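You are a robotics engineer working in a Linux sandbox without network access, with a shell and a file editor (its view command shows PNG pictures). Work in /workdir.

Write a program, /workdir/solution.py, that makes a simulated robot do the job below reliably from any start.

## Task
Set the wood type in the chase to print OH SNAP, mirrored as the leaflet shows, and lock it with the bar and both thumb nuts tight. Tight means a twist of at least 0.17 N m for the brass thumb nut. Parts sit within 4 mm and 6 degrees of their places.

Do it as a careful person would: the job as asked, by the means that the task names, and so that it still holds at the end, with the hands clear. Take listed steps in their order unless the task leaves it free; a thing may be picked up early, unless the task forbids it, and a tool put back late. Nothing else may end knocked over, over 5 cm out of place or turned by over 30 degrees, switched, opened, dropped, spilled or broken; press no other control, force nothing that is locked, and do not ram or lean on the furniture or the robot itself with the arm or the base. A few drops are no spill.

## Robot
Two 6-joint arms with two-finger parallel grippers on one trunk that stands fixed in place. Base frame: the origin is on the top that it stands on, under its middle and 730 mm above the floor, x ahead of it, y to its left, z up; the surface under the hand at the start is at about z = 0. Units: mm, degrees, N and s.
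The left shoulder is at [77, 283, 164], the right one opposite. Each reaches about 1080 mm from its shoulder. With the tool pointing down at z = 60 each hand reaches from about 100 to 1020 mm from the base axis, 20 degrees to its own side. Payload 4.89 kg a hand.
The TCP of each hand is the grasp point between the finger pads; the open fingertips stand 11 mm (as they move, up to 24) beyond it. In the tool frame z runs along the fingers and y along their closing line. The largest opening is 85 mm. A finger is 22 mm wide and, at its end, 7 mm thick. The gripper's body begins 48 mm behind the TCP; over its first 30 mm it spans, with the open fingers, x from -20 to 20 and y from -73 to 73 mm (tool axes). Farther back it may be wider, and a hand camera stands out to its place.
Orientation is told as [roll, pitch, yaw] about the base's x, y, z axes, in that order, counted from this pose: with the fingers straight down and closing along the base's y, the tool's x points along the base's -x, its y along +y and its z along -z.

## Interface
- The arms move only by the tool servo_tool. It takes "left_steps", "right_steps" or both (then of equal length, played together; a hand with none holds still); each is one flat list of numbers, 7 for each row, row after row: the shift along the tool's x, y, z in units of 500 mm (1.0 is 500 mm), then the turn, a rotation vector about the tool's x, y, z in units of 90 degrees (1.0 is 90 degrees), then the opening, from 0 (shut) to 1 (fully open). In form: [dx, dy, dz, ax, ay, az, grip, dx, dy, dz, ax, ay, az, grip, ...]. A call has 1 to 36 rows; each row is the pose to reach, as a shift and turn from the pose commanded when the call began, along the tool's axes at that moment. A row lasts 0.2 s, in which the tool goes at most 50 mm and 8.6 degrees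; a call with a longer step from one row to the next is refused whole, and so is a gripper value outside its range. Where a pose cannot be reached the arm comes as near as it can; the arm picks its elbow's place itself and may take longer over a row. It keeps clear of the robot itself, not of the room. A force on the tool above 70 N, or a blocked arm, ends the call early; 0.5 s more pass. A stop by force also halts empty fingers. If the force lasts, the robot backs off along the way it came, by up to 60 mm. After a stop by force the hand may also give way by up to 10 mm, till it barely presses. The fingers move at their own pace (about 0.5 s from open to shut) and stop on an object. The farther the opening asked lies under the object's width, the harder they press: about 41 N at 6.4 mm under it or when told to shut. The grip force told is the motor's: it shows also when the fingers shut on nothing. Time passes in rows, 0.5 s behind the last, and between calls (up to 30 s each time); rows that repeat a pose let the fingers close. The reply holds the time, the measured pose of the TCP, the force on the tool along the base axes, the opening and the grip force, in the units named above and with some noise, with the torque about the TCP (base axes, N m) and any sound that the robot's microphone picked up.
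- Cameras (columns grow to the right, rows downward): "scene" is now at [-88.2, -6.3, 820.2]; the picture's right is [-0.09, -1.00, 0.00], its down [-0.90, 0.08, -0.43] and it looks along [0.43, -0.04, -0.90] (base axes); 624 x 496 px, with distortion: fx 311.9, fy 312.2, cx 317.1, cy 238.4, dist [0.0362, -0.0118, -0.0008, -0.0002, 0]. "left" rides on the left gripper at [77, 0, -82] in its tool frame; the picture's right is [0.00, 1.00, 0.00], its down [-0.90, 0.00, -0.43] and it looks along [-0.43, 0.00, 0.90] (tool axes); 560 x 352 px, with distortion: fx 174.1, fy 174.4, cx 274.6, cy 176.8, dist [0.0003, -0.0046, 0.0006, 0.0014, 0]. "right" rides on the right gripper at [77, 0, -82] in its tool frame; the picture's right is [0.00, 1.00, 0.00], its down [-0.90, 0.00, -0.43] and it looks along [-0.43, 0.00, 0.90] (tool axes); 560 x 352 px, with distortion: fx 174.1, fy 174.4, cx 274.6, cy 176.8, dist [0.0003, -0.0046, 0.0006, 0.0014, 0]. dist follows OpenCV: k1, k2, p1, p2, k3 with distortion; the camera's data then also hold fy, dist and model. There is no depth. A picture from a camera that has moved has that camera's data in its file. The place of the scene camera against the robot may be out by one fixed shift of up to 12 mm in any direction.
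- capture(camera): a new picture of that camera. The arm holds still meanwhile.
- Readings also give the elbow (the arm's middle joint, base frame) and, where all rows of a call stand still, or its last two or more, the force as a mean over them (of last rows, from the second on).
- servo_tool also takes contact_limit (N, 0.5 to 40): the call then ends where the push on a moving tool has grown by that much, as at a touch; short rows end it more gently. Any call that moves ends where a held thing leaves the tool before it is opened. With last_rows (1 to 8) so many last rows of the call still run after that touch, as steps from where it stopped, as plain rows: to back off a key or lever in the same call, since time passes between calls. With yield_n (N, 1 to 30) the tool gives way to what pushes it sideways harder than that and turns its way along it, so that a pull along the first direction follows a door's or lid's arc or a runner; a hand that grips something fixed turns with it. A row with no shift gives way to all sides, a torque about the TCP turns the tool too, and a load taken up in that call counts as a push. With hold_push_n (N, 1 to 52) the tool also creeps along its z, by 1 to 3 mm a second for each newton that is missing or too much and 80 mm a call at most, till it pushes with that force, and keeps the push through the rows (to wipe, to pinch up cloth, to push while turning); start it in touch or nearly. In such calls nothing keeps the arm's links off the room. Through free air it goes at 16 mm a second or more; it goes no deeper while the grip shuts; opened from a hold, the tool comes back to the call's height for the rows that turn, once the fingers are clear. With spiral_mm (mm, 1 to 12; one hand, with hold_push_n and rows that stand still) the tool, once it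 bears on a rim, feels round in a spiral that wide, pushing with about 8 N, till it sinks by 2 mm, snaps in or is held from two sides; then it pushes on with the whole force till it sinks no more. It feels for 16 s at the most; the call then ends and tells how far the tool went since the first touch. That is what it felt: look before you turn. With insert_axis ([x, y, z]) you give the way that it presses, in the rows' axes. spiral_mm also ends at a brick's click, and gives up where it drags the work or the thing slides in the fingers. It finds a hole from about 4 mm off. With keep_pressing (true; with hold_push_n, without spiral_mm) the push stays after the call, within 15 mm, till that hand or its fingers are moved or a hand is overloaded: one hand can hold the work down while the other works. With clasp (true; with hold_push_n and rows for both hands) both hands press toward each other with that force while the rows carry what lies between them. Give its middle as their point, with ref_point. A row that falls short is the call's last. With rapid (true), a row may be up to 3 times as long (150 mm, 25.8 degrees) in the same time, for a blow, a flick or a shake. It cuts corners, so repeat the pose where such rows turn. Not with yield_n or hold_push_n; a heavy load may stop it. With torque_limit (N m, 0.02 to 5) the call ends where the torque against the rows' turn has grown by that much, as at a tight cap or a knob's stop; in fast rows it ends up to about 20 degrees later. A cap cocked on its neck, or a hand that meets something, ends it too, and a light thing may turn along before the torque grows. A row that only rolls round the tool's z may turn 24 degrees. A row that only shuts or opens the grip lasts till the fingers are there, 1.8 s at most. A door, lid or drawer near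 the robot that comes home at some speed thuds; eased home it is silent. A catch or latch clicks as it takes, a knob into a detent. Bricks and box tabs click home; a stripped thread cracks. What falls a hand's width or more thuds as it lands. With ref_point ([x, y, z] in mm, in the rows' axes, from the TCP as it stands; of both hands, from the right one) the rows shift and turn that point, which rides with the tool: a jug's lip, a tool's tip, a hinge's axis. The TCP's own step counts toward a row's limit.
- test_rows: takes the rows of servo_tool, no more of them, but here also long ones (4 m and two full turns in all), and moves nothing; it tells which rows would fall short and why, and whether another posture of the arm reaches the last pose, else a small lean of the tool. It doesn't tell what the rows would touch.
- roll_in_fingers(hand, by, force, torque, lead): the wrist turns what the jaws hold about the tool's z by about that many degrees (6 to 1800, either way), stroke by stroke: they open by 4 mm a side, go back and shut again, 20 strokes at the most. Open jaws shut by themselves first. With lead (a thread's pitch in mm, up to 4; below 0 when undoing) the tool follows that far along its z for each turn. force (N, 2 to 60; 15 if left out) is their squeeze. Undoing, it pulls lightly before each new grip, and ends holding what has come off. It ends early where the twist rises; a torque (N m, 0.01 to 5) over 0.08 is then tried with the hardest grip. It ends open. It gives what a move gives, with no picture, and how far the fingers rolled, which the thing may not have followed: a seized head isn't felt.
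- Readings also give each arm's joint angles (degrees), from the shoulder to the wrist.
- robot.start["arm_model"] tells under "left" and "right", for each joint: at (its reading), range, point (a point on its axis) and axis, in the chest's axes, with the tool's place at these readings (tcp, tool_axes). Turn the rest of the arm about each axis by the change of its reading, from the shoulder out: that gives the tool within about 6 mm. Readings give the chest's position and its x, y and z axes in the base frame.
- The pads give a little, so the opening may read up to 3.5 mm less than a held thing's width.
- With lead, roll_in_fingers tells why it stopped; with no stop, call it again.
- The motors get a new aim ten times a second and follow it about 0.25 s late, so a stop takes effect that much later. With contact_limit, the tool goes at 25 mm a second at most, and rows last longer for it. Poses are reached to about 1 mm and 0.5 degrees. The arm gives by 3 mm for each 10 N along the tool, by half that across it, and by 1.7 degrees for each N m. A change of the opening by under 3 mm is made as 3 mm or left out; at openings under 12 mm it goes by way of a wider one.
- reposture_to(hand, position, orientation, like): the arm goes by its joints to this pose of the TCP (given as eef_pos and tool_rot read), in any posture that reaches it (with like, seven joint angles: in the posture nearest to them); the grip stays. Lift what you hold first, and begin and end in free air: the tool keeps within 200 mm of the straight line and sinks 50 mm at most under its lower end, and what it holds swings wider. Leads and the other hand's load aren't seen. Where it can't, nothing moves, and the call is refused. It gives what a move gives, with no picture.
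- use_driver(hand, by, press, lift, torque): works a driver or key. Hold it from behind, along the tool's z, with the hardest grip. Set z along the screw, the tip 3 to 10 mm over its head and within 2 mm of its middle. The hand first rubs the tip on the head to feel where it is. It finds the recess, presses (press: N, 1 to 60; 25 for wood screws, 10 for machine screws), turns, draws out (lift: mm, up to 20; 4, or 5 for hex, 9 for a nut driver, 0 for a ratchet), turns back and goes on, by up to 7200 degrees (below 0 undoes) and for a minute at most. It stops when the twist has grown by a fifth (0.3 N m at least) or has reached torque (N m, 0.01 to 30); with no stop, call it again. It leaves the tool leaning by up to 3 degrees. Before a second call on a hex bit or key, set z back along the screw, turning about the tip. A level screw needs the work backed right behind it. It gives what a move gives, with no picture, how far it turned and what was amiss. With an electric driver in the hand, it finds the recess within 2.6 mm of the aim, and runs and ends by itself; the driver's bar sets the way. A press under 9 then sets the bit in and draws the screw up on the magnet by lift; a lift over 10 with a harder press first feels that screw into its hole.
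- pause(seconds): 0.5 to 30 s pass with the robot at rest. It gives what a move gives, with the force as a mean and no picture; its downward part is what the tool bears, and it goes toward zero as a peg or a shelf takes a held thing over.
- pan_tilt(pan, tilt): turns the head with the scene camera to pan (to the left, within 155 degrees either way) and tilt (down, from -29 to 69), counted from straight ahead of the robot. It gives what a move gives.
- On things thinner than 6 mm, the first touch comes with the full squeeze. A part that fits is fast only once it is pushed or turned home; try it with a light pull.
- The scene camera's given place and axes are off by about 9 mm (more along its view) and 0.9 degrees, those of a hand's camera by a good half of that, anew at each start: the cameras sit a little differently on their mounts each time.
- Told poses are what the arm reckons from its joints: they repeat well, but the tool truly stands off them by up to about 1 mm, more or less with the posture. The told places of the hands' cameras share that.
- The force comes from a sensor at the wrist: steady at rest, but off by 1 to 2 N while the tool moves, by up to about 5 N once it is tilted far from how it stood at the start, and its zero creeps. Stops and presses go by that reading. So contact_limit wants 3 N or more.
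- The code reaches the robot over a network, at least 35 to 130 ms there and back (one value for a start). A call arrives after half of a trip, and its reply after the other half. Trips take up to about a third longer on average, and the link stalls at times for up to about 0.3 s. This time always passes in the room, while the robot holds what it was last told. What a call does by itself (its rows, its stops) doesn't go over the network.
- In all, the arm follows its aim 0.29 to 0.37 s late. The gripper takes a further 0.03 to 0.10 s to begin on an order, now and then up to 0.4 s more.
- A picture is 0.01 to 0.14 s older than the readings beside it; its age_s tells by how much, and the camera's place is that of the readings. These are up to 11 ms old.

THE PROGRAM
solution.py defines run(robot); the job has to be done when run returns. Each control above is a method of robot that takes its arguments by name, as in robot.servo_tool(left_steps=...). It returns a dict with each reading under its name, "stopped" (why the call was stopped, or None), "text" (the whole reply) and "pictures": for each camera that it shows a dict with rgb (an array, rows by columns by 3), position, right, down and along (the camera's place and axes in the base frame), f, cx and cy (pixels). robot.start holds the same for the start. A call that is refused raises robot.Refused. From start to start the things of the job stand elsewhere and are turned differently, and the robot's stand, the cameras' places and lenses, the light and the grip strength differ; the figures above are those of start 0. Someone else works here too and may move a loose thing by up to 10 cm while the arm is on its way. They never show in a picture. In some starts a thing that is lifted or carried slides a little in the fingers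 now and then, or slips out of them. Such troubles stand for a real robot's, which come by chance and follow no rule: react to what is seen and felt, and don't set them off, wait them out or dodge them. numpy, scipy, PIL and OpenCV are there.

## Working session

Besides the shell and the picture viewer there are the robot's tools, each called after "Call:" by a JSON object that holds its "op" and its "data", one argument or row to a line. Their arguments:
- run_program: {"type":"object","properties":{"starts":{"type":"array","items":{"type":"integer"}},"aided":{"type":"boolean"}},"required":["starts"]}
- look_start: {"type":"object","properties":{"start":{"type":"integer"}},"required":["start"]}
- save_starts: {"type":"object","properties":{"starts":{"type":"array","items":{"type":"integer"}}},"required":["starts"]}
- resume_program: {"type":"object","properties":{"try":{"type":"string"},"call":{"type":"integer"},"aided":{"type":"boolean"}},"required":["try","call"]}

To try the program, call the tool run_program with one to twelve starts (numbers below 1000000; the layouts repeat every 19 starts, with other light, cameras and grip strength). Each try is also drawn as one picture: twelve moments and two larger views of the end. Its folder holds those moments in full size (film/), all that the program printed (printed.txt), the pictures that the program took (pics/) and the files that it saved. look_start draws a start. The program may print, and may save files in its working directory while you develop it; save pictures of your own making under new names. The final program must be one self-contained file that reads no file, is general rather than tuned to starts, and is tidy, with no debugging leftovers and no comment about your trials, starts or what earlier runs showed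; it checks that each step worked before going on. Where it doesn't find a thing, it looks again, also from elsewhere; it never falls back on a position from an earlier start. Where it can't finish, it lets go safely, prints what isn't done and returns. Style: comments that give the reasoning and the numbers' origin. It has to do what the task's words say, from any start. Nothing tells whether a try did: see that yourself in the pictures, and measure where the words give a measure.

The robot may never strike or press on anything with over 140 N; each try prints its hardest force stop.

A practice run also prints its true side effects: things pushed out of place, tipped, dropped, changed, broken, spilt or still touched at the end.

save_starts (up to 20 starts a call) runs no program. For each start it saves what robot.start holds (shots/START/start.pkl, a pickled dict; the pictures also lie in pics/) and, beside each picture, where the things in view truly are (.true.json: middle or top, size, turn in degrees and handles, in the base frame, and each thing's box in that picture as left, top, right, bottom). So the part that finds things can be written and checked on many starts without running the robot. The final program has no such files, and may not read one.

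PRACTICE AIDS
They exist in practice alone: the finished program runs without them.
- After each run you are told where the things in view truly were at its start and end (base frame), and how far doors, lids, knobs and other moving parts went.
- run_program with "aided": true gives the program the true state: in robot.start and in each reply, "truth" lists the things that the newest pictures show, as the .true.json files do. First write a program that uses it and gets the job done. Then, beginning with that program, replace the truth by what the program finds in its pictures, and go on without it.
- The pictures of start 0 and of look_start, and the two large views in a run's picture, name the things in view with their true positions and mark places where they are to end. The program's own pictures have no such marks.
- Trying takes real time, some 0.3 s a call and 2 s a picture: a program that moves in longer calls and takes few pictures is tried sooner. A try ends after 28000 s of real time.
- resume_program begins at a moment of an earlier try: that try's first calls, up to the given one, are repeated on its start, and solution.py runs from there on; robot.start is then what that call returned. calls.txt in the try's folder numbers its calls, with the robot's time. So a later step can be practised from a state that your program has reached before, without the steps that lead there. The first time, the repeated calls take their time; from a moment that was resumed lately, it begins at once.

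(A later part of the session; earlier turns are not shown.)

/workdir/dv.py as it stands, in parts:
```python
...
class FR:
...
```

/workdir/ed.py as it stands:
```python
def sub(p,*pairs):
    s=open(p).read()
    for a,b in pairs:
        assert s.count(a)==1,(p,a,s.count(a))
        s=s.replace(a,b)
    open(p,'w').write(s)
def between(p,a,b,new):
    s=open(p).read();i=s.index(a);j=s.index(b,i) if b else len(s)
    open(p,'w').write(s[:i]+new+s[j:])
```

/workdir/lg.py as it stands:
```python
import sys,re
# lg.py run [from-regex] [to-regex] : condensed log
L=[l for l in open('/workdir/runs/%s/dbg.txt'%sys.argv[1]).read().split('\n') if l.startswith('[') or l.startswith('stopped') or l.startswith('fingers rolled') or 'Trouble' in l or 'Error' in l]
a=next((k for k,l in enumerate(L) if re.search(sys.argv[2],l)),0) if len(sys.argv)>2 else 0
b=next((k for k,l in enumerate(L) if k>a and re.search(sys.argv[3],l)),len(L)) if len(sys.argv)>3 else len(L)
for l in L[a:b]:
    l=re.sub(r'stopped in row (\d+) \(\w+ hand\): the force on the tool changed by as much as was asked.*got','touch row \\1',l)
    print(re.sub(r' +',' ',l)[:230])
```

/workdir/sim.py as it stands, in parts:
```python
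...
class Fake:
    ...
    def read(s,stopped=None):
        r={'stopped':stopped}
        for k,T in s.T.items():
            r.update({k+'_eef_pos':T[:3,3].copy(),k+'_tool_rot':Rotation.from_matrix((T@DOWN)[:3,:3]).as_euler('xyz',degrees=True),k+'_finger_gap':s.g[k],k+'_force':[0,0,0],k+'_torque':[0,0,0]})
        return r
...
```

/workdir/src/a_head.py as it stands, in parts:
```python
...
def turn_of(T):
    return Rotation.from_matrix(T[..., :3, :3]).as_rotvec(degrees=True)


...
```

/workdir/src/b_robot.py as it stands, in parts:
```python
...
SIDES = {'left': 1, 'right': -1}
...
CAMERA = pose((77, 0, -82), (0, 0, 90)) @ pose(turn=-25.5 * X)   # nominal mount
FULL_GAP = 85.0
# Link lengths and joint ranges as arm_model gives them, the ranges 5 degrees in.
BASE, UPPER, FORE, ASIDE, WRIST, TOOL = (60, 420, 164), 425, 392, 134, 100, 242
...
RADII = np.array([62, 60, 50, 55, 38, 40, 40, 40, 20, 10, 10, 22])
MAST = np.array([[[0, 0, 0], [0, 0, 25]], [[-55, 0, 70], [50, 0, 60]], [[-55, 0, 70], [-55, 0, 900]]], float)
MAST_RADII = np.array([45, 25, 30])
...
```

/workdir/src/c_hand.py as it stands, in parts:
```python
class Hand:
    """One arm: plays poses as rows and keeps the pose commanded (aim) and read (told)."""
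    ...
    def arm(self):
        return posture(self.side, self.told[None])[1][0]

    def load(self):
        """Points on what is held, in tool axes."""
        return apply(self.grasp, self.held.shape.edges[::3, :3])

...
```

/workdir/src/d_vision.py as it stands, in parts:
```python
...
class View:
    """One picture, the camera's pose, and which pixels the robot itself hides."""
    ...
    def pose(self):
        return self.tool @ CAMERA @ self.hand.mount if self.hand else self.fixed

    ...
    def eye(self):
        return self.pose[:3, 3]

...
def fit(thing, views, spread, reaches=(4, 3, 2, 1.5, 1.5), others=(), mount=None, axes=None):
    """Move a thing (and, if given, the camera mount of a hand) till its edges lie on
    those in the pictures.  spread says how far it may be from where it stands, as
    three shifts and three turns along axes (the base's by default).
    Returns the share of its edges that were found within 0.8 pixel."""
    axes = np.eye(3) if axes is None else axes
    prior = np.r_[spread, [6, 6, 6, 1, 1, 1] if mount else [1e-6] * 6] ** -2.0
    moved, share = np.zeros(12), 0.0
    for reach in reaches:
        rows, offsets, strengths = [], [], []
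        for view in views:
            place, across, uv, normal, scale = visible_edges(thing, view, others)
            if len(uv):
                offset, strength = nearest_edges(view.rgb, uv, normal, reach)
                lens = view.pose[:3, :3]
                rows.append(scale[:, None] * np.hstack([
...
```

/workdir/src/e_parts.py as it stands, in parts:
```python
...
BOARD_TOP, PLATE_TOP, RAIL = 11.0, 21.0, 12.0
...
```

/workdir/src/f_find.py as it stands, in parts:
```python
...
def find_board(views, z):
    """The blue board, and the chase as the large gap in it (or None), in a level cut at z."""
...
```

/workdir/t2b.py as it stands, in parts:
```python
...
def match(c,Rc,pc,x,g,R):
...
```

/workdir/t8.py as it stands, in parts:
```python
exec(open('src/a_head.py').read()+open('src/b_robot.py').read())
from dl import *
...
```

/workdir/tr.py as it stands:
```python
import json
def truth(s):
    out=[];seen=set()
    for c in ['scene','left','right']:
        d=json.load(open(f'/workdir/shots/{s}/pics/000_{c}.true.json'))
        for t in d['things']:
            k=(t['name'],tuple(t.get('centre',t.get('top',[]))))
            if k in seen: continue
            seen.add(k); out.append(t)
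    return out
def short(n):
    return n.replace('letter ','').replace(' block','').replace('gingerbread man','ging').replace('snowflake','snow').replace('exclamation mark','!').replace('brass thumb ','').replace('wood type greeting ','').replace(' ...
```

```bash
cd /workdir && cat dl.py dv.py t37.py dev_head.py && python lg.py 020_start1906 | head -30
```

```text
import pickle,glob,numpy as np
from PIL import Image
def load(run):
    """captures of a run: dicts with side, read (last readings), pic (with rgb), tag, call"""
    L=pickle.load(open(f'/workdir/runs/{run}/log.pkl','rb'))
    files=[f for f in sorted(glob.glob(f'/workdir/runs/{run}/pics/*.png'),key=lambda f:int(f.split('/')[-1].split('_')[0])) if '/000_' not in f]
    out=[];last=L[0][2];tag=();k=0;truth=None;call=0
    for name,kw,r in L[1:]:
        if name=='tag':
            tag=kw
            if kw[0]=='truth': truth=kw[1]
            continue
        call+=1
        if 'left_eef_pos' in r: last=r
        for cam,p in r.get('pictures',{}).items():
            p=dict(p);assert cam in files[k],(cam,files[k]);p['rgb']=np.array(Image.open(files[k]).convert('RGB'));k+=1
            out.append(dict(side=cam,read=last,pic=p,tag=tag,call=call,file=files[k-1]));tag=()
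    return out,truth
def sheet(ims,out,cols,scale=1):
    import cv2
    ims=[cv2.resize(i,None,fx=scale,fy=scale,interpolation=cv2.INTER_AREA if scale<1 else cv2.INTER_CUBIC) if scale!=1 else i for i in ims]
    h=max(i.shape[0] for i in ims);w=max(i.shape[1] for i in ims);W=np.zeros((h*((len(ims)+cols-1)//cols),w*cols,3),'u1')
    for k,i in enumerate(ims):
        if i.ndim==2: i=np.dstack([i]*3)
        W[h*(k//cols):h*(k//cols)+i.shape[0],w*(k%cols):w*(k%cols)+i.shape[1]]=i
    Image.fromarray(W).save(out)
import os;os.environ['OMP_NUM_THREADS']='1'
import glob as _g
for _f in sorted(_g.glob('/workdir/src/*.py')): exec(compile(open(_f).read(),_f,'exec'))
exec(compile(open("/workdir/dev_head.py").read(),"dev_head","exec"))
from dl import *
from tr import short
import time,sys
cv2.setNumThreads(1)
np.set_printoptions(suppress=True,precision=2,linewidth=200)
RUNS=['006_start2']+['007_start%d'%k for k in (19,1,3,4,5,6,7,8,9)]
class FR:
    def __init__(s,r): s.start=r
def views_of(run,links=True):
    C,T=load(run);H={s:Hand(FR(C[0]['read']),s) for s in SIDES};V=[]
    for c in C:
        for h in H.values(): h.read(c['read'])
        arms=[(e,r) for h in H.values() for e,r in zip(h.arm()[:3 if h.side==c['side'] else 12],RADII)]+list(zip(MAST,MAST_RADII)) if links else []
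        v=View(c['pic'],H.get(c['side']),arms);v.tag=c['tag'] or ('',);v.side=c['side'];v.call=c['call'];v.file=c['file'];V.append(v)
    return V,H,T
def draw(view,things,s=3,crop=None,held=False,mask=False):
    im=view.rgb.copy()
    if mask: im[view.hidden]=im[view.hidden]//2+np.array([0,60,0],'u1')
    im=cv2.resize(im,None,fx=s,fy=s,interpolation=cv2.INTER_CUBIC)
    for t in things:
        uv=visible_edges(t,view)[2]
        for a in uv: cv2.circle(im,tuple(((a+.5)*s-.5).round().astype(int)),1 if s>2 else 0,(0,255,0),-1)
    if crop is not None:
        u,v=(view.project(np.array(crop[0],float))*s).astype(int);k=crop[1]*s
        u=np.clip(u,0,im.shape[1]);v=np.clip(v,0,im.shape[0]);im=np.pad(im,((k,k),(k,k),(0,0)))[v:v+2*k,u:u+2*k]
    return im
def canon(n):
    n=short(n); return {'ging':'gingerbread man','snow':'snowflake'}.get(n,n.upper() if len(n)==1 else n)
def setup(run):
    M=pickle.load(open('/workdir/mounts.pkl','rb'))
    V,H,T=views_of(run);c=[t for t in T if 'chase' in t['name']][0]['centre']
    for s,h in H.items(): h.mount=M[run,s]
    for v in V[1:]: v.mask(4)
    chase=Thing(CHASE,pose((c[0],c[1],21),(0,0,-90)));board=Thing(BOARD,pose((c[0]-25,c[1],11),(0,0,-90)))
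    return V,H,T,board,chase
def compare(things,T,c):
    T=[x for x in T if any(w in x['name'] for w in('block','nut','spacer','bar')) and abs(x['centre'][1]-c[1])<500];used=set();out=[]
    for t in things:
        k=min(range(len(T)),key=lambda k:norm(np.array(T[k]['centre'])-t.at));x=T[k];d=np.array(x['centre'])-t.at;n=canon(x['name'])
        tilt=angle(t.pose[:3,2],Z)
        if t.shape.name not in TYPE: tilt=min(tilt,180-tilt)
        yaw=np.degrees(np.arctan2(t.pose[1,0],t.pose[0,0]));dy=wrap(yaw-x['yaw'])
        if n in HALF_TURN_ALIKE: dy=wrap(2*dy)/2
        if n=='nut' or x['tilt']>60: dy=0
        if norm(d)<15: used.add(k)
        ok=norm(d)<3.5 and n==t.shape.name and abs(tilt-x['tilt'])<5 and abs(dy)<6
        out.append((ok and t.sure,'%s %s->%s at %s d %s tilt %d/%d dyaw %d score %.0f lead %.0f sure %d share %.2f match %.2f'%('ok ' if ok else 'BAD',n[:5],t.shape.name[:5],t.at.round(),d.round(1),tilt,x['tilt'],dy,t.score,t.lead,t.sure,t.share,t.match)))
    for k,x in enumerate(T):
        if k not in used: out.append((False,'MISSED %s %s'%(x['name'],x['centre'])))
    return out
from dv import *
import re
def cases(run):
    S=pickle.load(open(f'runs/{run}/states.pkl','rb'));st=pickle.loads(S[max(S)])
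    C,_=load(run);H={s:Hand(FR(C[0]['read']),s) for s in SIDES}
    for h,x in zip(H.values(),st['hands']): h.mount=np.array(x['mount'])
    for l in open(f'runs/{run}/dbg.txt'):
        m=re.match(r'\[(\d+)\] in hand (bar|spacer) .*grip \[(.*?)\]',l)
        if m:
            c=[c for c in C if c['call']==int(m.group(1))][0]
            for h in H.values(): h.read(c['read'])
            h=H[c['side']]
            yield int(m.group(1)),m.group(2),h,View(c['pic'],h,[],0),np.array(m.group(3).split(),float)
for run in sys.argv[1:]:
  for call,name,h,v,g in cases(run):
    if abs(g[2]-24)>7: continue
    sh=SHAPES[name];axes=h.told[:3,:3]
    T0=h.told@inv(shifted(grip_pose(sh,Y,-Z,0,0),g-grip_pose(sh,Y,-Z,0,0)[:3,3]))
    t0=time.time();out=[]
    for x in np.arange(-sh.half[0],sh.half[0]+1,5):
        t=Thing(sh,T0@pose(x*X));s=fit(t,[v],(3,0.3,1.2,0.2,2.5,0.2),(3,2,1.5,1.5),axes=axes)
        out.append((round(edge_score(t,[v])),round(s,2),x,(inv(T0)@t.pose)[:3,3].round(1).tolist()))
    print(run,call,name,'%.1fs'%(time.time()-t0),sorted(out)[::-1][:4],[o for o in out if abs(o[2])<3][:1])


# ---- dev only
import pickle as _pk, time as _time, traceback as _tb
np.set_printoptions(suppress=True,precision=2,linewidth=200)
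_R=[None];_OUT=[]
def log(*a):
    s=' '.join(('%.2f'%x if isinstance(x,(float,np.floating)) else str(x)) for x in a)
    _OUT.append('[%d] %s'%(_R[0].n if _R[0] else 0,s))
    if _R[0] is None: print(_OUT[-1])
def _canon(n):
    for k in ('gingerbread man','snowflake','spacer','nut'):
        if k in n: return k
    if n=='locking bar': return 'bar'
    if n.startswith('excl'): return '!'
    return n.split()[1].upper() if n.startswith('letter') else n
def report(tag,t):
    if t is None: return log(tag,None)
    s=''
    if _R[0] is not None and _R[0].seen:
        x=min(_R[0].seen.values(),key=lambda x:norm(np.array(x['centre'])-t.at))
        s='| %s%s d %s tilt %d'%('' if _canon(x['name'])==t.name else 'WRONG ',_canon(x['name'])[:5],(np.array(x['centre'])-t.at).round(1),x['tilt'])
    log(tag,t.name[:5],t.at.round(),'tilt %d sure %d score %d lead %d share %.2f match %.2f'%(angle(t.pose[:3,2],Z),t.sure,t.score,t.lead,t.share,t.match),s)
def mark(tag,job=None):
    log('==',tag,'cpu %.0f'%_time.process_time())
    if job and _R[0]: _R[0].states[_R[0].n]=_pk.dumps(_state(job))
def _state(job):
    th=lambda t:t and (t.name,t.pose,t.sure,t.inspected,t.score,next((k for k,s in enumerate(STEPS) if s[1] is t.place),None))
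    return dict(board=job.board.pose,chase=job.chase.pose,leaflet=job.leaflet,loose=[th(t) for t in job.loose],fixed=[th(t) for t in job.fixed],
        hands=[dict(aim=h.aim,opening=h.opening,mount=h.mount,heading=h.heading,held=th(h.held),grasp=h.grasp) for h in job.hands])
def _restore(job,d):
    def th(x):
        if x is None: return None
        t=Thing(SHAPES[x[0]],np.array(x[1]));t.sure,t.inspected,t.score=x[2:5];t.place=None if x[5] is None else STEPS[x[5]][1];t.lead=t.share=t.match=0;return t
    job.board=Thing(BOARD,np.array(d['board']));job.chase=Thing(CHASE,np.array(d['chase']));job.leaflet=tuple(np.array(x) for x in d['leaflet'])
    job.loose=[th(x) for x in d['loose']];job.fixed=[th(x) for x in d['fixed']]
    for h,x in zip(job.hands,d['hands']):
        h.aim,h.opening,h.mount,h.heading,h.held=np.array(x['aim']),x['opening'],np.array(x['mount']),x['heading'],th(x['held']);h.grasp=None if x['grasp'] is None else np.array(x['grasp'])
class Recorder:
    def __init__(s,robot):
        s._r=robot; s.Refused=robot.Refused; s.start=robot.start; s.log=[('start',{},s._strip(robot.start))]; s.n=0; s.seen={}; s.states={}
    def _strip(s,r):
        r=dict(r); r['pictures']={k:{a:b for a,b in v.items() if a!='rgb'} for k,v in r.get('pictures',{}).items()}; return r
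    def __getattr__(s,name):
        f=getattr(s._r,name)
        def g(**kw):
            s.n+=1
            try: r=f(**kw)
            except s.Refused as e:
                s.log.append((name,kw,{'refused':str(e)})); log('REFUSED',name,str(e)[:150]); raise
            s.log.append((name,kw,s._strip(r)))
            t=r.get('truth') or []
            if isinstance(t,dict): t=sum((v if isinstance(v,list) else [] for v in t.values()),[])
            if name=='capture':
                for x in t:
                    if 'tilt' in x and x['size'][2]<30 and x['size'][0]<300: s.seen[x['name'],tuple(np.round(np.array(x['centre'])/20)) if 'nut' in x['name'] else 0]=x
            return r
        return g
_run=run
def run(robot):
    r=_R[0]=Recorder(robot)
    try: (globals().get('_resume') or _run)(r)
    except Exception: log(_tb.format_exc());print(_tb.format_exc()[-400:])
    finally:
        _pk.dump(r.log,open('log.pkl','wb'));_pk.dump(r.states,open('states.pkl','wb'));open('dbg.txt','w').write('\n'.join(_OUT)+'\n')
[7] == step spacer cpu 1
[29] calibrated left 7 0.22 [317.19 20.09 19.74] [ 0.08 -0.05 -84.64] [-2.94 -8.65 11.01] [-2.41 1.03 -5.13]
[29] SETBACK the left camera did not make out the chase
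[29] == step spacer cpu 1
[51] calibrated left 7 0.21 [316.88 19.94 19.61] [ 0.06 -0.1 -85.74] [-2.57 -5.39 10.5 ] [-1.19 0.59 -4.34]
[51] SETBACK the left camera did not make out the chase
[51] == step spacer cpu 2
[73] calibrated left 7 0.28 [319.69 21.12 19.92] [ 0.01 0.05 -90.74] [2.66 7.05 7.62] [ 2.24 -2.4 -1.02]
[73] SETBACK the left camera did not make out the chase
[73] == step spacer cpu 3
[95] calibrated left 7 0.27 [319.81 20.99 20.32] [ -0.03 -0.01 -89.45] [2.06 7.19 6.87] [ 2.1 -1.94 -2.01]
[95] SETBACK the left camera did not make out the chase
[95] == step spacer cpu 4
[117] calibrated left 7 0.35 [319.69 20.08 20.41] [ -0.05 0.05 -90.15] [ 1.91 -0.51 19.28] [-0.73 -0.69 0.46]
[117] SETBACK the left camera did not make out the chase
[117] == step spacer cpu 5
[139] calibrated left 7 0.28 [320.76 21.35 21.85] [ -0.1 -0.03 -90.13] [ 2.41 -5.6 12.95] [-1.47 -1. 0.26]
[139] SETBACK the left camera did not make out the chase
[139] == step spacer cpu 6
[161] calibrated left 7 0.69 [319.76 20.02 20.61] [ -0.06 -0.01 -89.93] [ 0.65 3.97 21.98] [ 0.3 0.07 -0.04]
[177] no way left [229.46 320.01 170.45] from [249.56 350.05 170.32] [26.99 26.99 26.99 26.99 26.99]
[218] calibrated right 7 0.74 [320.54 20.04 20.93] [ 0.04 0.01 -89.86] [-0.19 -3.36 6.6 ] [-0.13 -0.14 -0.36]
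[247] no way right [210.77 -90.32 170.83] from [190.78 -50.4 170.89] [-1. -1. -1. -1. -1.]
[247] no way right [225.77 -90.28 178.84] from [190.78 -50.4 170.89] [-1. -1. -1. -1. -1.]
[247] no way right [240.76 -90.25 186.84] from [190.78 -50.4 170.89] [-1. -1. -1. -1. -1.]
[251] board [294. 20. 11.] [ 0. 0. -90.]
[251] survey space [366. 328. 17.] tilt 0 sure 0 score 189 lead 95 share 0.79 match 1.00 
[251] survey bar [ 47. 225. 6.] tilt 0 sure 0 score 292 lead 113 share 0.78 match 1.00 
[251] survey A [467. 330. 17.] tilt 24 sure 1 score 99 lead 44 share 0.72 match 0.94 
[251] survey ginge [182. -75. 23.] tilt 0 sure 1 score 108 lead 34 share 0.71 match 0.81 
```

```bash
cd /workdir && grep -h "calibrated" runs/01[4-9]*/dbg.txt runs/020*/dbg.txt | cut -c1-220
```

```text
[29] calibrated left 7 0.73 [370.07  70.11  20.83] [  0.02  -0.02 -89.73] [ 6.06 -2.28  5.88] [-0.21 -0.1   0.52]
[86] calibrated right 7 0.73 [370.15  70.11  20.98] [  0.03  -0.02 -89.97] [  5.85   0.32 -13.27] [-0.18  0.21 -0.  ]
[29] calibrated left 7 0.68 [320.33  69.59  21.28] [  0.01   0.02 -89.77] [-2.06 -0.86 -1.93] [-0.09  0.21 -0.65]
[86] calibrated right 7 0.60 [320.4   70.03  21.19] [  0.06  -0.02 -89.68] [5.21 0.95 4.93] [-0.32  0.72 -0.03]
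[29] calibrated left 7 0.69 [370.13 -30.1   21.14] [  0.01  -0.04 -90.03] [ 0.88 -0.55  0.19] [ 0.5  -0.6  -0.17]
[86] calibrated right 7 0.72 [370.29 -29.    21.  ] [  0.06   0.1  -90.09] [-0.98 -0.96  3.22] [ 0.04 -0.2  -0.12]
[29] calibrated left 7 0.84 [370.45 -79.65  21.  ] [ -0.01   0.01 -89.85] [ -3.71  -2.76 -13.12] [ 0.21 -0.1  -0.13]
[86] calibrated right 7 0.75 [370.01 -80.    20.96] [  0.03   0.01 -89.95] [-0.75 -3.06 -7.46] [-0.24  0.44  0.05]
[29] calibrated left 7 0.76 [321.15  19.85  21.15] [  0.01  -0.   -89.93] [-1.26  3.4  -1.78] [-0.07  0.32 -0.41]
[116] calibrated right 7 0.64 [320.31  20.06  21.2 ] [  0.04  -0.01 -89.63] [ 2.39 -8.41  0.11] [ 0.28  0.21 -0.94]
[29] calibrated left 7 0.70 [320.58  20.84  20.27] [  0.     0.02 -89.84] [1.38 0.12 8.61] [ 0.36 -0.23  0.29]
[86] calibrated right 7 0.76 [320.43  19.98  20.66] [ -0.05  -0.   -89.76] [-5.78  1.07 -8.86] [ 0.01  0.1  -0.57]
[29] calibrated left 7 0.70 [320.34  20.17  20.68] [  0.06  -0.01 -89.8 ] [ 4.65 -2.37 -0.36] [-0.16  0.18  0.04]
[86] calibrated right 7 0.70 [320.44  20.13  21.07] [  0.08   0.05 -89.96] [-4.44  2.31  5.22] [-0.16  0.09  0.2 ]
[29] calibrated left 7 0.76 [371.1  -79.52  21.07] [  0.07   0.01 -90.03] [-3.11 -1.07  0.85] [-0.53 -0.31 -0.08]
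[86] calibrated right 7 0.66 [370.22 -80.23  21.12] [ -0.01  -0.04 -90.18] [ 3.16  1.73 -8.02] [ 0.21 -0.23  0.17]
[29] calibrated left 7 0.72 [370.37  20.69  21.19] [  0.05  -0.03 -90.14] [ 2.14  1.6  -1.1 ] [0.05 0.33 0.2 ]
[86] calibrated right 7 0.66 [370.36  20.07  20.88] [  0.06   0.01 -89.74] [-2.88 -0.05  6.54] [-0.08  0.01 -0.67]
[29] calibrated left 7 0.73 [319.89  19.63  20.89] [ -0.08   0.06 -90.33] [-0.25  3.36 -1.6 ] [-0.09  0.03  0.27]
[116] calibrated right 7 0.71 [320.16  20.14  21.23] [ -0.02   0.02 -90.33] [ 0.3   0.95 -9.97] [ 0.2  -0.06 -0.07]
[29] calibrated left 7 0.70 [369.94 -80.17  20.61] [ -0.01   0.03 -89.64] [-2.74  2.07  6.22] [ 0.56 -0.07  0.38]
[86] calibrated right 7 0.60 [370.8  -80.14  20.5 ] [  0.04  -0.   -89.48] [  1.69  -3.74 -12.1 ] [-0.19  0.93 -0.63]
[29] calibrated left 7 0.66 [370.31 -79.96  21.07] [  0.01   0.02 -89.95] [-2.23 -1.76 -8.99] [ 0.26 -0.06  0.63]
[86] calibrated right 7 0.76 [370.15 -80.07  20.86] [ -0.06   0.07 -89.66] [ 4.32  0.84 -8.27] [-0.66  0.06 -0.2 ]
[29] calibrated left 7 0.75 [369.91 -30.19  20.85] [  0.01   0.03 -90.3 ] [ 0.6  -2.24 -9.7 ] [-0.64  0.25 -0.01]
[86] calibrated right 7 0.64 [370.49 -30.23  20.46] [ -0.01  -0.02 -89.76] [-0.25 -2.24 -5.23] [-0.02  0.18 -0.43]
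[29] calibrated left 7 0.76 [370.67 -80.18  21.58] [ -0.07  -0.08 -89.98] [ 5.55  5.88 -3.8 ] [-0.45 -0.39 -0.09]
[86] calibrated right 7 0.83 [370.27 -79.47  20.82] [  0.02   0.04 -89.84] [ -3.02   4.19 -11.3 ] [ 0.02  0.67 -0.01]
[29] calibrated left 7 0.70 [371.1  -79.76  21.08] [ -0.01   0.01 -89.28] [-2.46  1.83 -1.58] [-0.03 -0.36 -0.27]
[86] calibrated right 7 0.74 [370.24 -79.96  20.89] [ -0.05   0.01 -89.79] [ 2.72 -1.63 -9.23] [ 0.04  0.37 -0.14]
[29] calibrated left 7 0.68 [370.45 -80.    21.26] [ -0.01  -0.03 -90.06] [-5.13  1.19 10.82] [-0.59 -0.21  0.64]
[86] calibrated right 7 0.63 [370.39 -79.77  20.74] [ -0.01  -0.03 -89.96] [5.26 5.97 6.51] [-0.49  0.38  0.01]
[29] calibrated left 7 0.70 [370.08 -29.79  20.86] [  0.01  -0.04 -90.28] [-2.39  4.85  3.91] [0.24 0.31 0.06]
[86] calibrated right 7 0.69 [370.44 -29.86  21.13] [  0.03   0.05 -89.74] [-4.11  0.57  0.67] [-0.04 -0.06 -0.14]
[29] calibrated left 7 0.55 [370.74  69.38  20.9 ] [ -0.05  -0.01 -90.35] [ 0.25 -1.34 -5.85] [-0.15  0.01 -0.28]
[86] calibrated right 7 0.66 [370.    69.8   20.12] [  0.03   0.11 -90.2 ] [-0.22 -5.24 -2.37] [-0.73 -0.58  0.31]
[29] calibrated left 7 0.68 [370.53 -80.12  20.43] [  0.03   0.03 -89.99] [-2.56  0.02 -9.11] [ 0.09 -0.48  0.23]
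[86] calibrated right 7 0.66 [370.11 -79.31  20.42] [  0.03   0.07 -90.21] [ 4.64 -4.1  -5.4 ] [-0.36 -0.32  0.68]
[29] calibrated left 7 0.64 [320.34  19.64  21.02] [  0.03   0.02 -90.12] [0.26 0.13 7.38] [ 0.59 -0.56  0.32]
[116] calibrated right 7 0.61 [320.37  19.94  20.46] [  0.06  -0.01 -89.85] [ -0.46   0.35 -11.44] [ 0.3   0.42 -0.65]
[29] calibrated left 7 0.69 [320.38  19.65  21.46] [  0.04  -0.01 -89.91] [-0.95  2.26 -3.65] [ 0.21  0.05 -0.43]
[86] calibrated right 7 0.64 [320.4   19.93  21.25] [  0.06  -0.01 -89.84] [-1.51 -0.89 10.47] [ 0.33 -0.11 -0.4 ]
[29] calibrated left 7 0.81 [ 370.71 -129.63   20.7 ] [  0.05   0.04 -89.83] [ -2.74  -1.39 -13.38] [-0.   -0.07  0.01]
[83] calibrated right 7 0.71 [ 370.38 -129.99   21.27] [  0.04   0.04 -89.83] [-0.26 -1.92  3.98] [-0.36  0.09 -0.05]
[29] calibrated left 7 0.75 [320.46 -29.75  20.75] [ -0.01  -0.04 -89.87] [-1.25  1.85 10.73] [ 0.22  0.27 -0.12]
[86] calibrated right 7 0.75 [320.22 -29.78  21.2 ] [  0.04   0.02 -89.8 ] [-0.82 -6.1   1.38] [0.36 0.31 0.35]
[29] calibrated left 7 0.66 [370.26 -30.06  21.12] [  0.02  -0.03 -90.25] [-2.39 -1.38  4.4 ] [-0.19  0.35 -0.18]
[86] calibrated right 7 0.66 [370.45 -30.    20.88] [  0.02  -0.03 -90.17] [ 0.55 -0.04 -6.94] [0.17 0.37 0.46]
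[29] calibrated left 7 0.73 [371.01  20.07  21.01] [  0.02  -0.03 -90.  ] [ 3.92 -1.35  9.08] [-0.24 -0.38 -0.45]
[86] calibrated right 7 0.82 [370.07  19.64  21.31] [ -0.   -0.  -89.9] [-0.54 -0.75 -8.59] [-0.16 -0.12 -0.25]
[29] calibrated left 7 0.22 [317.19  20.09  19.74] [  0.08  -0.05 -84.64] [-2.94 -8.65 11.01] [-2.41  1.03 -5.13]
[51] calibrated left 7 0.21 [316.88  19.94  19.61] [  0.06  -0.1  -85.74] [-2.57 -5.39 10.5 ] [-1.19  0.59 -4.34]
[73] calibrated left 7 0.28 [319.69  21.12  19.92] [  0.01   0.05 -90.74] [2.66 7.05 7.62] [ 2.24 -2.4  -1.02]
[95] calibrated left 7 0.27 [319.81  20.99  20.32] [ -0.03  -0.01 -89.45] [2.06 7.19 6.87] [ 2.1  -1.94 -2.01]
[117] calibrated left 7 0.35 [319.69  20.08  20.41] [ -0.05   0.05 -90.15] [ 1.91 -0.51 19.28] [-0.73 -0.69  0.46]
[139] calibrated left 7 0.28 [320.76  21.35  21.85] [ -0.1   -0.03 -90.13] [ 2.41 -5.6  12.95] [-1.47 -1.    0.26]
[161] calibrated left 7 0.69 [319.76  20.02  20.61] [ -0.06  -0.01 -89.93] [ 0.65  3.97 21.98] [ 0.3   0.07 -0.04]
[218] calibrated right 7 0.74 [320.54  20.04  20.93] [  0.04   0.01 -89.86] [-0.19 -3.36  6.6 ] [-0.13 -0.14 -0.36]
[29] calibrated left 7 0.75 [370.1  -80.68  20.74] [  0.03  -0.05 -89.94] [-0.3  -5.19  7.82] [-0.17  0.53 -0.34]
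[86] calibrated right 7 0.69 [370.6  -80.24  20.96] [  0.05  -0.04 -89.64] [-3.49  0.33  7.83] [0.22 0.26 0.14]
[29] calibrated left 7 0.76 [370.47 -79.96  20.46] [ -0.06  -0.03 -90.1 ] [-1.3   1.05 -2.76] [0.24 0.23 0.6 ]
[86] calibrated right 7 0.73 [370.47 -79.97  21.12] [ -0.     0.03 -89.97] [ 4.89 -2.43  0.36] [-0.03 -0.32 -0.28]
[29] calibrated left 7 0.68 [320.65  70.02  20.78] [  0.04  -0.03 -89.72] [1.48 3.73 8.35] [0.2  0.25 0.18]
[86] calibrated right 7 0.78 [319.98  70.11  21.1 ] [  0.04  -0.01 -90.03] [ 0.35  1.91 -4.73] [0.17 0.07 0.03]
[29] calibrated left 7 0.69 [370.81 -30.19  21.05] [ -0.08  -0.13 -89.82] [  5.17  -2.5  -12.84] [-0.07  0.05 -0.39]
[86] calibrated right 7 0.76 [370.46 -29.73  20.7 ] [ -0.02   0.02 -89.89] [-0.54  2.37 -4.58] [-0.09  0.48  0.58]
[29] calibrated left 7 0.75 [370.   -79.98  20.23] [  0.03  -0.   -90.26] [  0.54  -0.04 -12.08] [-0.54 -0.1   0.02]
[86] calibrated right 7 0.61 [370.16 -79.83  21.54] [  0.02   0.04 -89.54] [-2.17 -1.47  2.66] [-0.13  0.31 -0.24]
[29] calibrated left 7 0.68 [ 369.7  -130.3    20.65] [ -0.02   0.02 -90.32] [-0.47  1.4  -1.55] [-0.02 -0.57  0.34]
[83] calibrated right 7 0.64 [ 370.27 -129.21   21.33] [  0.05   0.01 -90.44] [  0.73   1.61 -10.46] [ 0.08  0.13 -0.11]
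```

```bash
cd /workdir && python - <<'E'
from ed import *
sub('src/d_vision.py',("""    prior = np.r_[spread, [6, 6, 6, 1, 1, 1] if mount else [1e-6] * 6] ** -2.0
""","""    prior = np.r_[spread, MOUNT_SPREAD if mount else [1e-6] * 6] ** -2.0
"""))
sub('src/b_robot.py',("""FULL_GAP = 85.0
""","""MOUNT_SPREAD = (4, 4, 9, 0.6, 0.6, 0.6)   # how far a camera sits off it, most along its view
FULL_GAP = 85.0
"""))
E
cat > t40.py <<'E'
from dv import *
import re
def cal_sets(run):
    C,_=load(run);H={s:Hand(FR(C[0]['read']),s) for s in SIDES};prev=7
    for l in open(f'runs/{run}/dbg.txt'):
        m=re.match(r'\[(\d+)\] calibrated (\w+) (\d) ([\d.]+)',l)
        if m:
            call,side,n=int(m.group(1)),m.group(2),int(m.group(3))
            V=[]
            for c in [c for c in C if c['call']<=call and c['side']==side][-n:]:
                for h in H.values(): h.read(c['read'])
                h=H[side];o=[x for x in H.values() if x is not h][0]
                links=[*zip(h.arm()[:3],RADII),*zip(o.arm(),RADII),*zip(MAST,MAST_RADII)]
                h.mount=np.eye(4);V.append(View(c['pic'],h,links,14))
            yield call,H[side],V,float(m.group(4))
for run in sys.argv[1:]:
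    for call,h,V,old in cal_sets(run):
        out=[];t0=time.time()
        for z in (0,-10,10,-20,20,-30,30):
            h.mount=pose(z*Z)
            ch=find_board(V,PLATE_TOP)[1]
            if ch is None: out.append('%d: none'%z);continue
            y0=turn_of(ch.pose)[2]
            s=fit(ch,V,(10,10,0.7,0.1,0.1,3),(12,12,8,8,6,4,3,2,1.5,1.5),mount=h)
            out.append('%d: %.2f z%.1f y%.0f'%(z,s,h.mount[2,3],y0+90))
        print(run,call,h.side,old,' | '.join(out),'%.0fs'%(time.time()-t0),flush=True)
E
python t40.py 020_start1906 020_start1907 020_start1914 018_start1901 018_start1911
```

```text
020_start1906 29 left 0.22 0: 0.17 z10.5 y0 | -10: 0.25 z5.4 y0 | 10: 0.69 z22.3 y0 | -20: none | 20: 0.69 z22.3 y0 | -30: none | 30: 0.70 z22.3 y0 4s
020_start1906 51 left 0.21 0: 0.23 z9.9 y0 | -10: 0.22 z5.0 y0 | 10: 0.69 z21.9 y0 | -20: none | 20: 0.70 z21.9 y0 | -30: none | 30: 0.69 z21.9 y0 4s
020_start1906 73 left 0.28 0: 0.29 z12.3 y0 | -10: 0.25 z5.4 y0 | 10: 0.70 z22.1 y0 | -20: none | 20: 0.70 z22.1 y0 | -30: none | 30: 0.70 z22.1 y0 4s
020_start1906 95 left 0.27 0: 0.25 z7.3 y0 | -10: 0.21 z4.5 y0 | 10: 0.71 z22.4 y0 | -20: none | 20: 0.70 z22.4 y0 | -30: none | 30: 0.70 z22.5 y0 4s
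020_start1906 117 left 0.35 0: 0.72 z22.3 y0 | -10: 0.23 z4.9 y0 | 10: 0.71 z22.3 y0 | -20: none | 20: 0.71 z22.3 y0 | -30: none | 30: 0.71 z22.3 y0 4s
020_start1906 139 left 0.28 0: 0.30 z12.5 y0 | -10: 0.28 z5.6 y0 | 10: 0.71 z22.2 y0 | -20: none | 20: 0.72 z22.2 y0 | -30: none | 30: 0.71 z22.2 y0 4s
020_start1906 161 left 0.69 0: 0.68 z22.0 y1 | -10: 0.19 z5.0 y0 | 10: 0.71 z22.1 y0 | -20: none | 20: 0.71 z22.1 y0 | -30: none | 30: 0.70 z22.2 y0 4s
020_start1906 218 right 0.74 0: 0.73 z6.6 y0 | -10: 0.73 z6.6 y0 | 10: 0.74 z6.6 y0 | -20: 0.39 z-5.7 y-1 | 20: 0.73 z6.6 y0 | -30: none | 30: 0.30 z14.6 y0 4s
020_start1907 29 left 0.75 0: 0.75 z7.8 y0 | -10: 0.74 z7.8 y0 | 10: 0.75 z7.8 y0 | -20: none | 20: 0.75 z7.8 y0 | -30: none | 30: 0.40 z11.7 y0 4s
020_start1907 86 right 0.69 0: 0.70 z7.9 y0 | -10: 0.69 z7.9 y-1 | 10: 0.70 z7.9 y0 | -20: 0.24 z-8.8 y0 | 20: 0.70 z7.9 y0 | -30: none | 30: 0.24 z17.2 y0 5s
020_start1914 29 left 0.69 0: 0.71 z-12.9 y0 | -10: 0.71 z-12.9 y0 | 10: 0.36 z-9.2 y0 | -20: 0.70 z-12.9 y0 | 20: none | -30: 0.71 z-12.9 y2 | 30: none 4s
020_start1914 86 right 0.76 0: 0.76 z-4.6 y0 | -10: 0.76 z-4.6 y2 | 10: 0.76 z-4.6 y1 | -20: 0.76 z-4.6 y1 | 20: 0.76 z-4.6 y1 | -30: 0.34 z-18.7 y1 | 30: none 5s
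018_start1901 29 left 0.55 0: 0.56 z-5.8 y-1 | -10: 0.55 z-5.9 y0 | 10: 0.56 z-5.8 y0 | -20: 0.56 z-5.9 y0 | 20: 0.57 z-5.1 y-1 | -30: 0.56 z-5.9 y0 | 30: none 4s
018_start1901 86 right 0.66 0: 0.66 z-2.4 y0 | -10: 0.66 z-2.5 y0 | 10: 0.66 z-2.4 y0 | -20: 0.66 z-2.4 y0 | 20: 0.41 z1.9 y0 | -30: 0.66 z-2.5 y0 | 30: none 4s
018_start1911 29 left 0.75 0: 0.75 z10.7 y0 | -10: 0.37 z-3.3 y0 | 10: 0.74 z10.8 y0 | -20: none | 20: 0.74 z10.7 y0 | -30: none | 30: 0.74 z10.8 y0 4s
018_start1911 86 right 0.75 0: 0.75 z1.4 y0 | -10: 0.75 z1.4 y1 | 10: 0.75 z1.4 y0 | -20: 0.75 z1.4 y1 | 20: 0.75 z1.4 y0 | -30: none | 30: 0.25 z29.0 y0 4s
```

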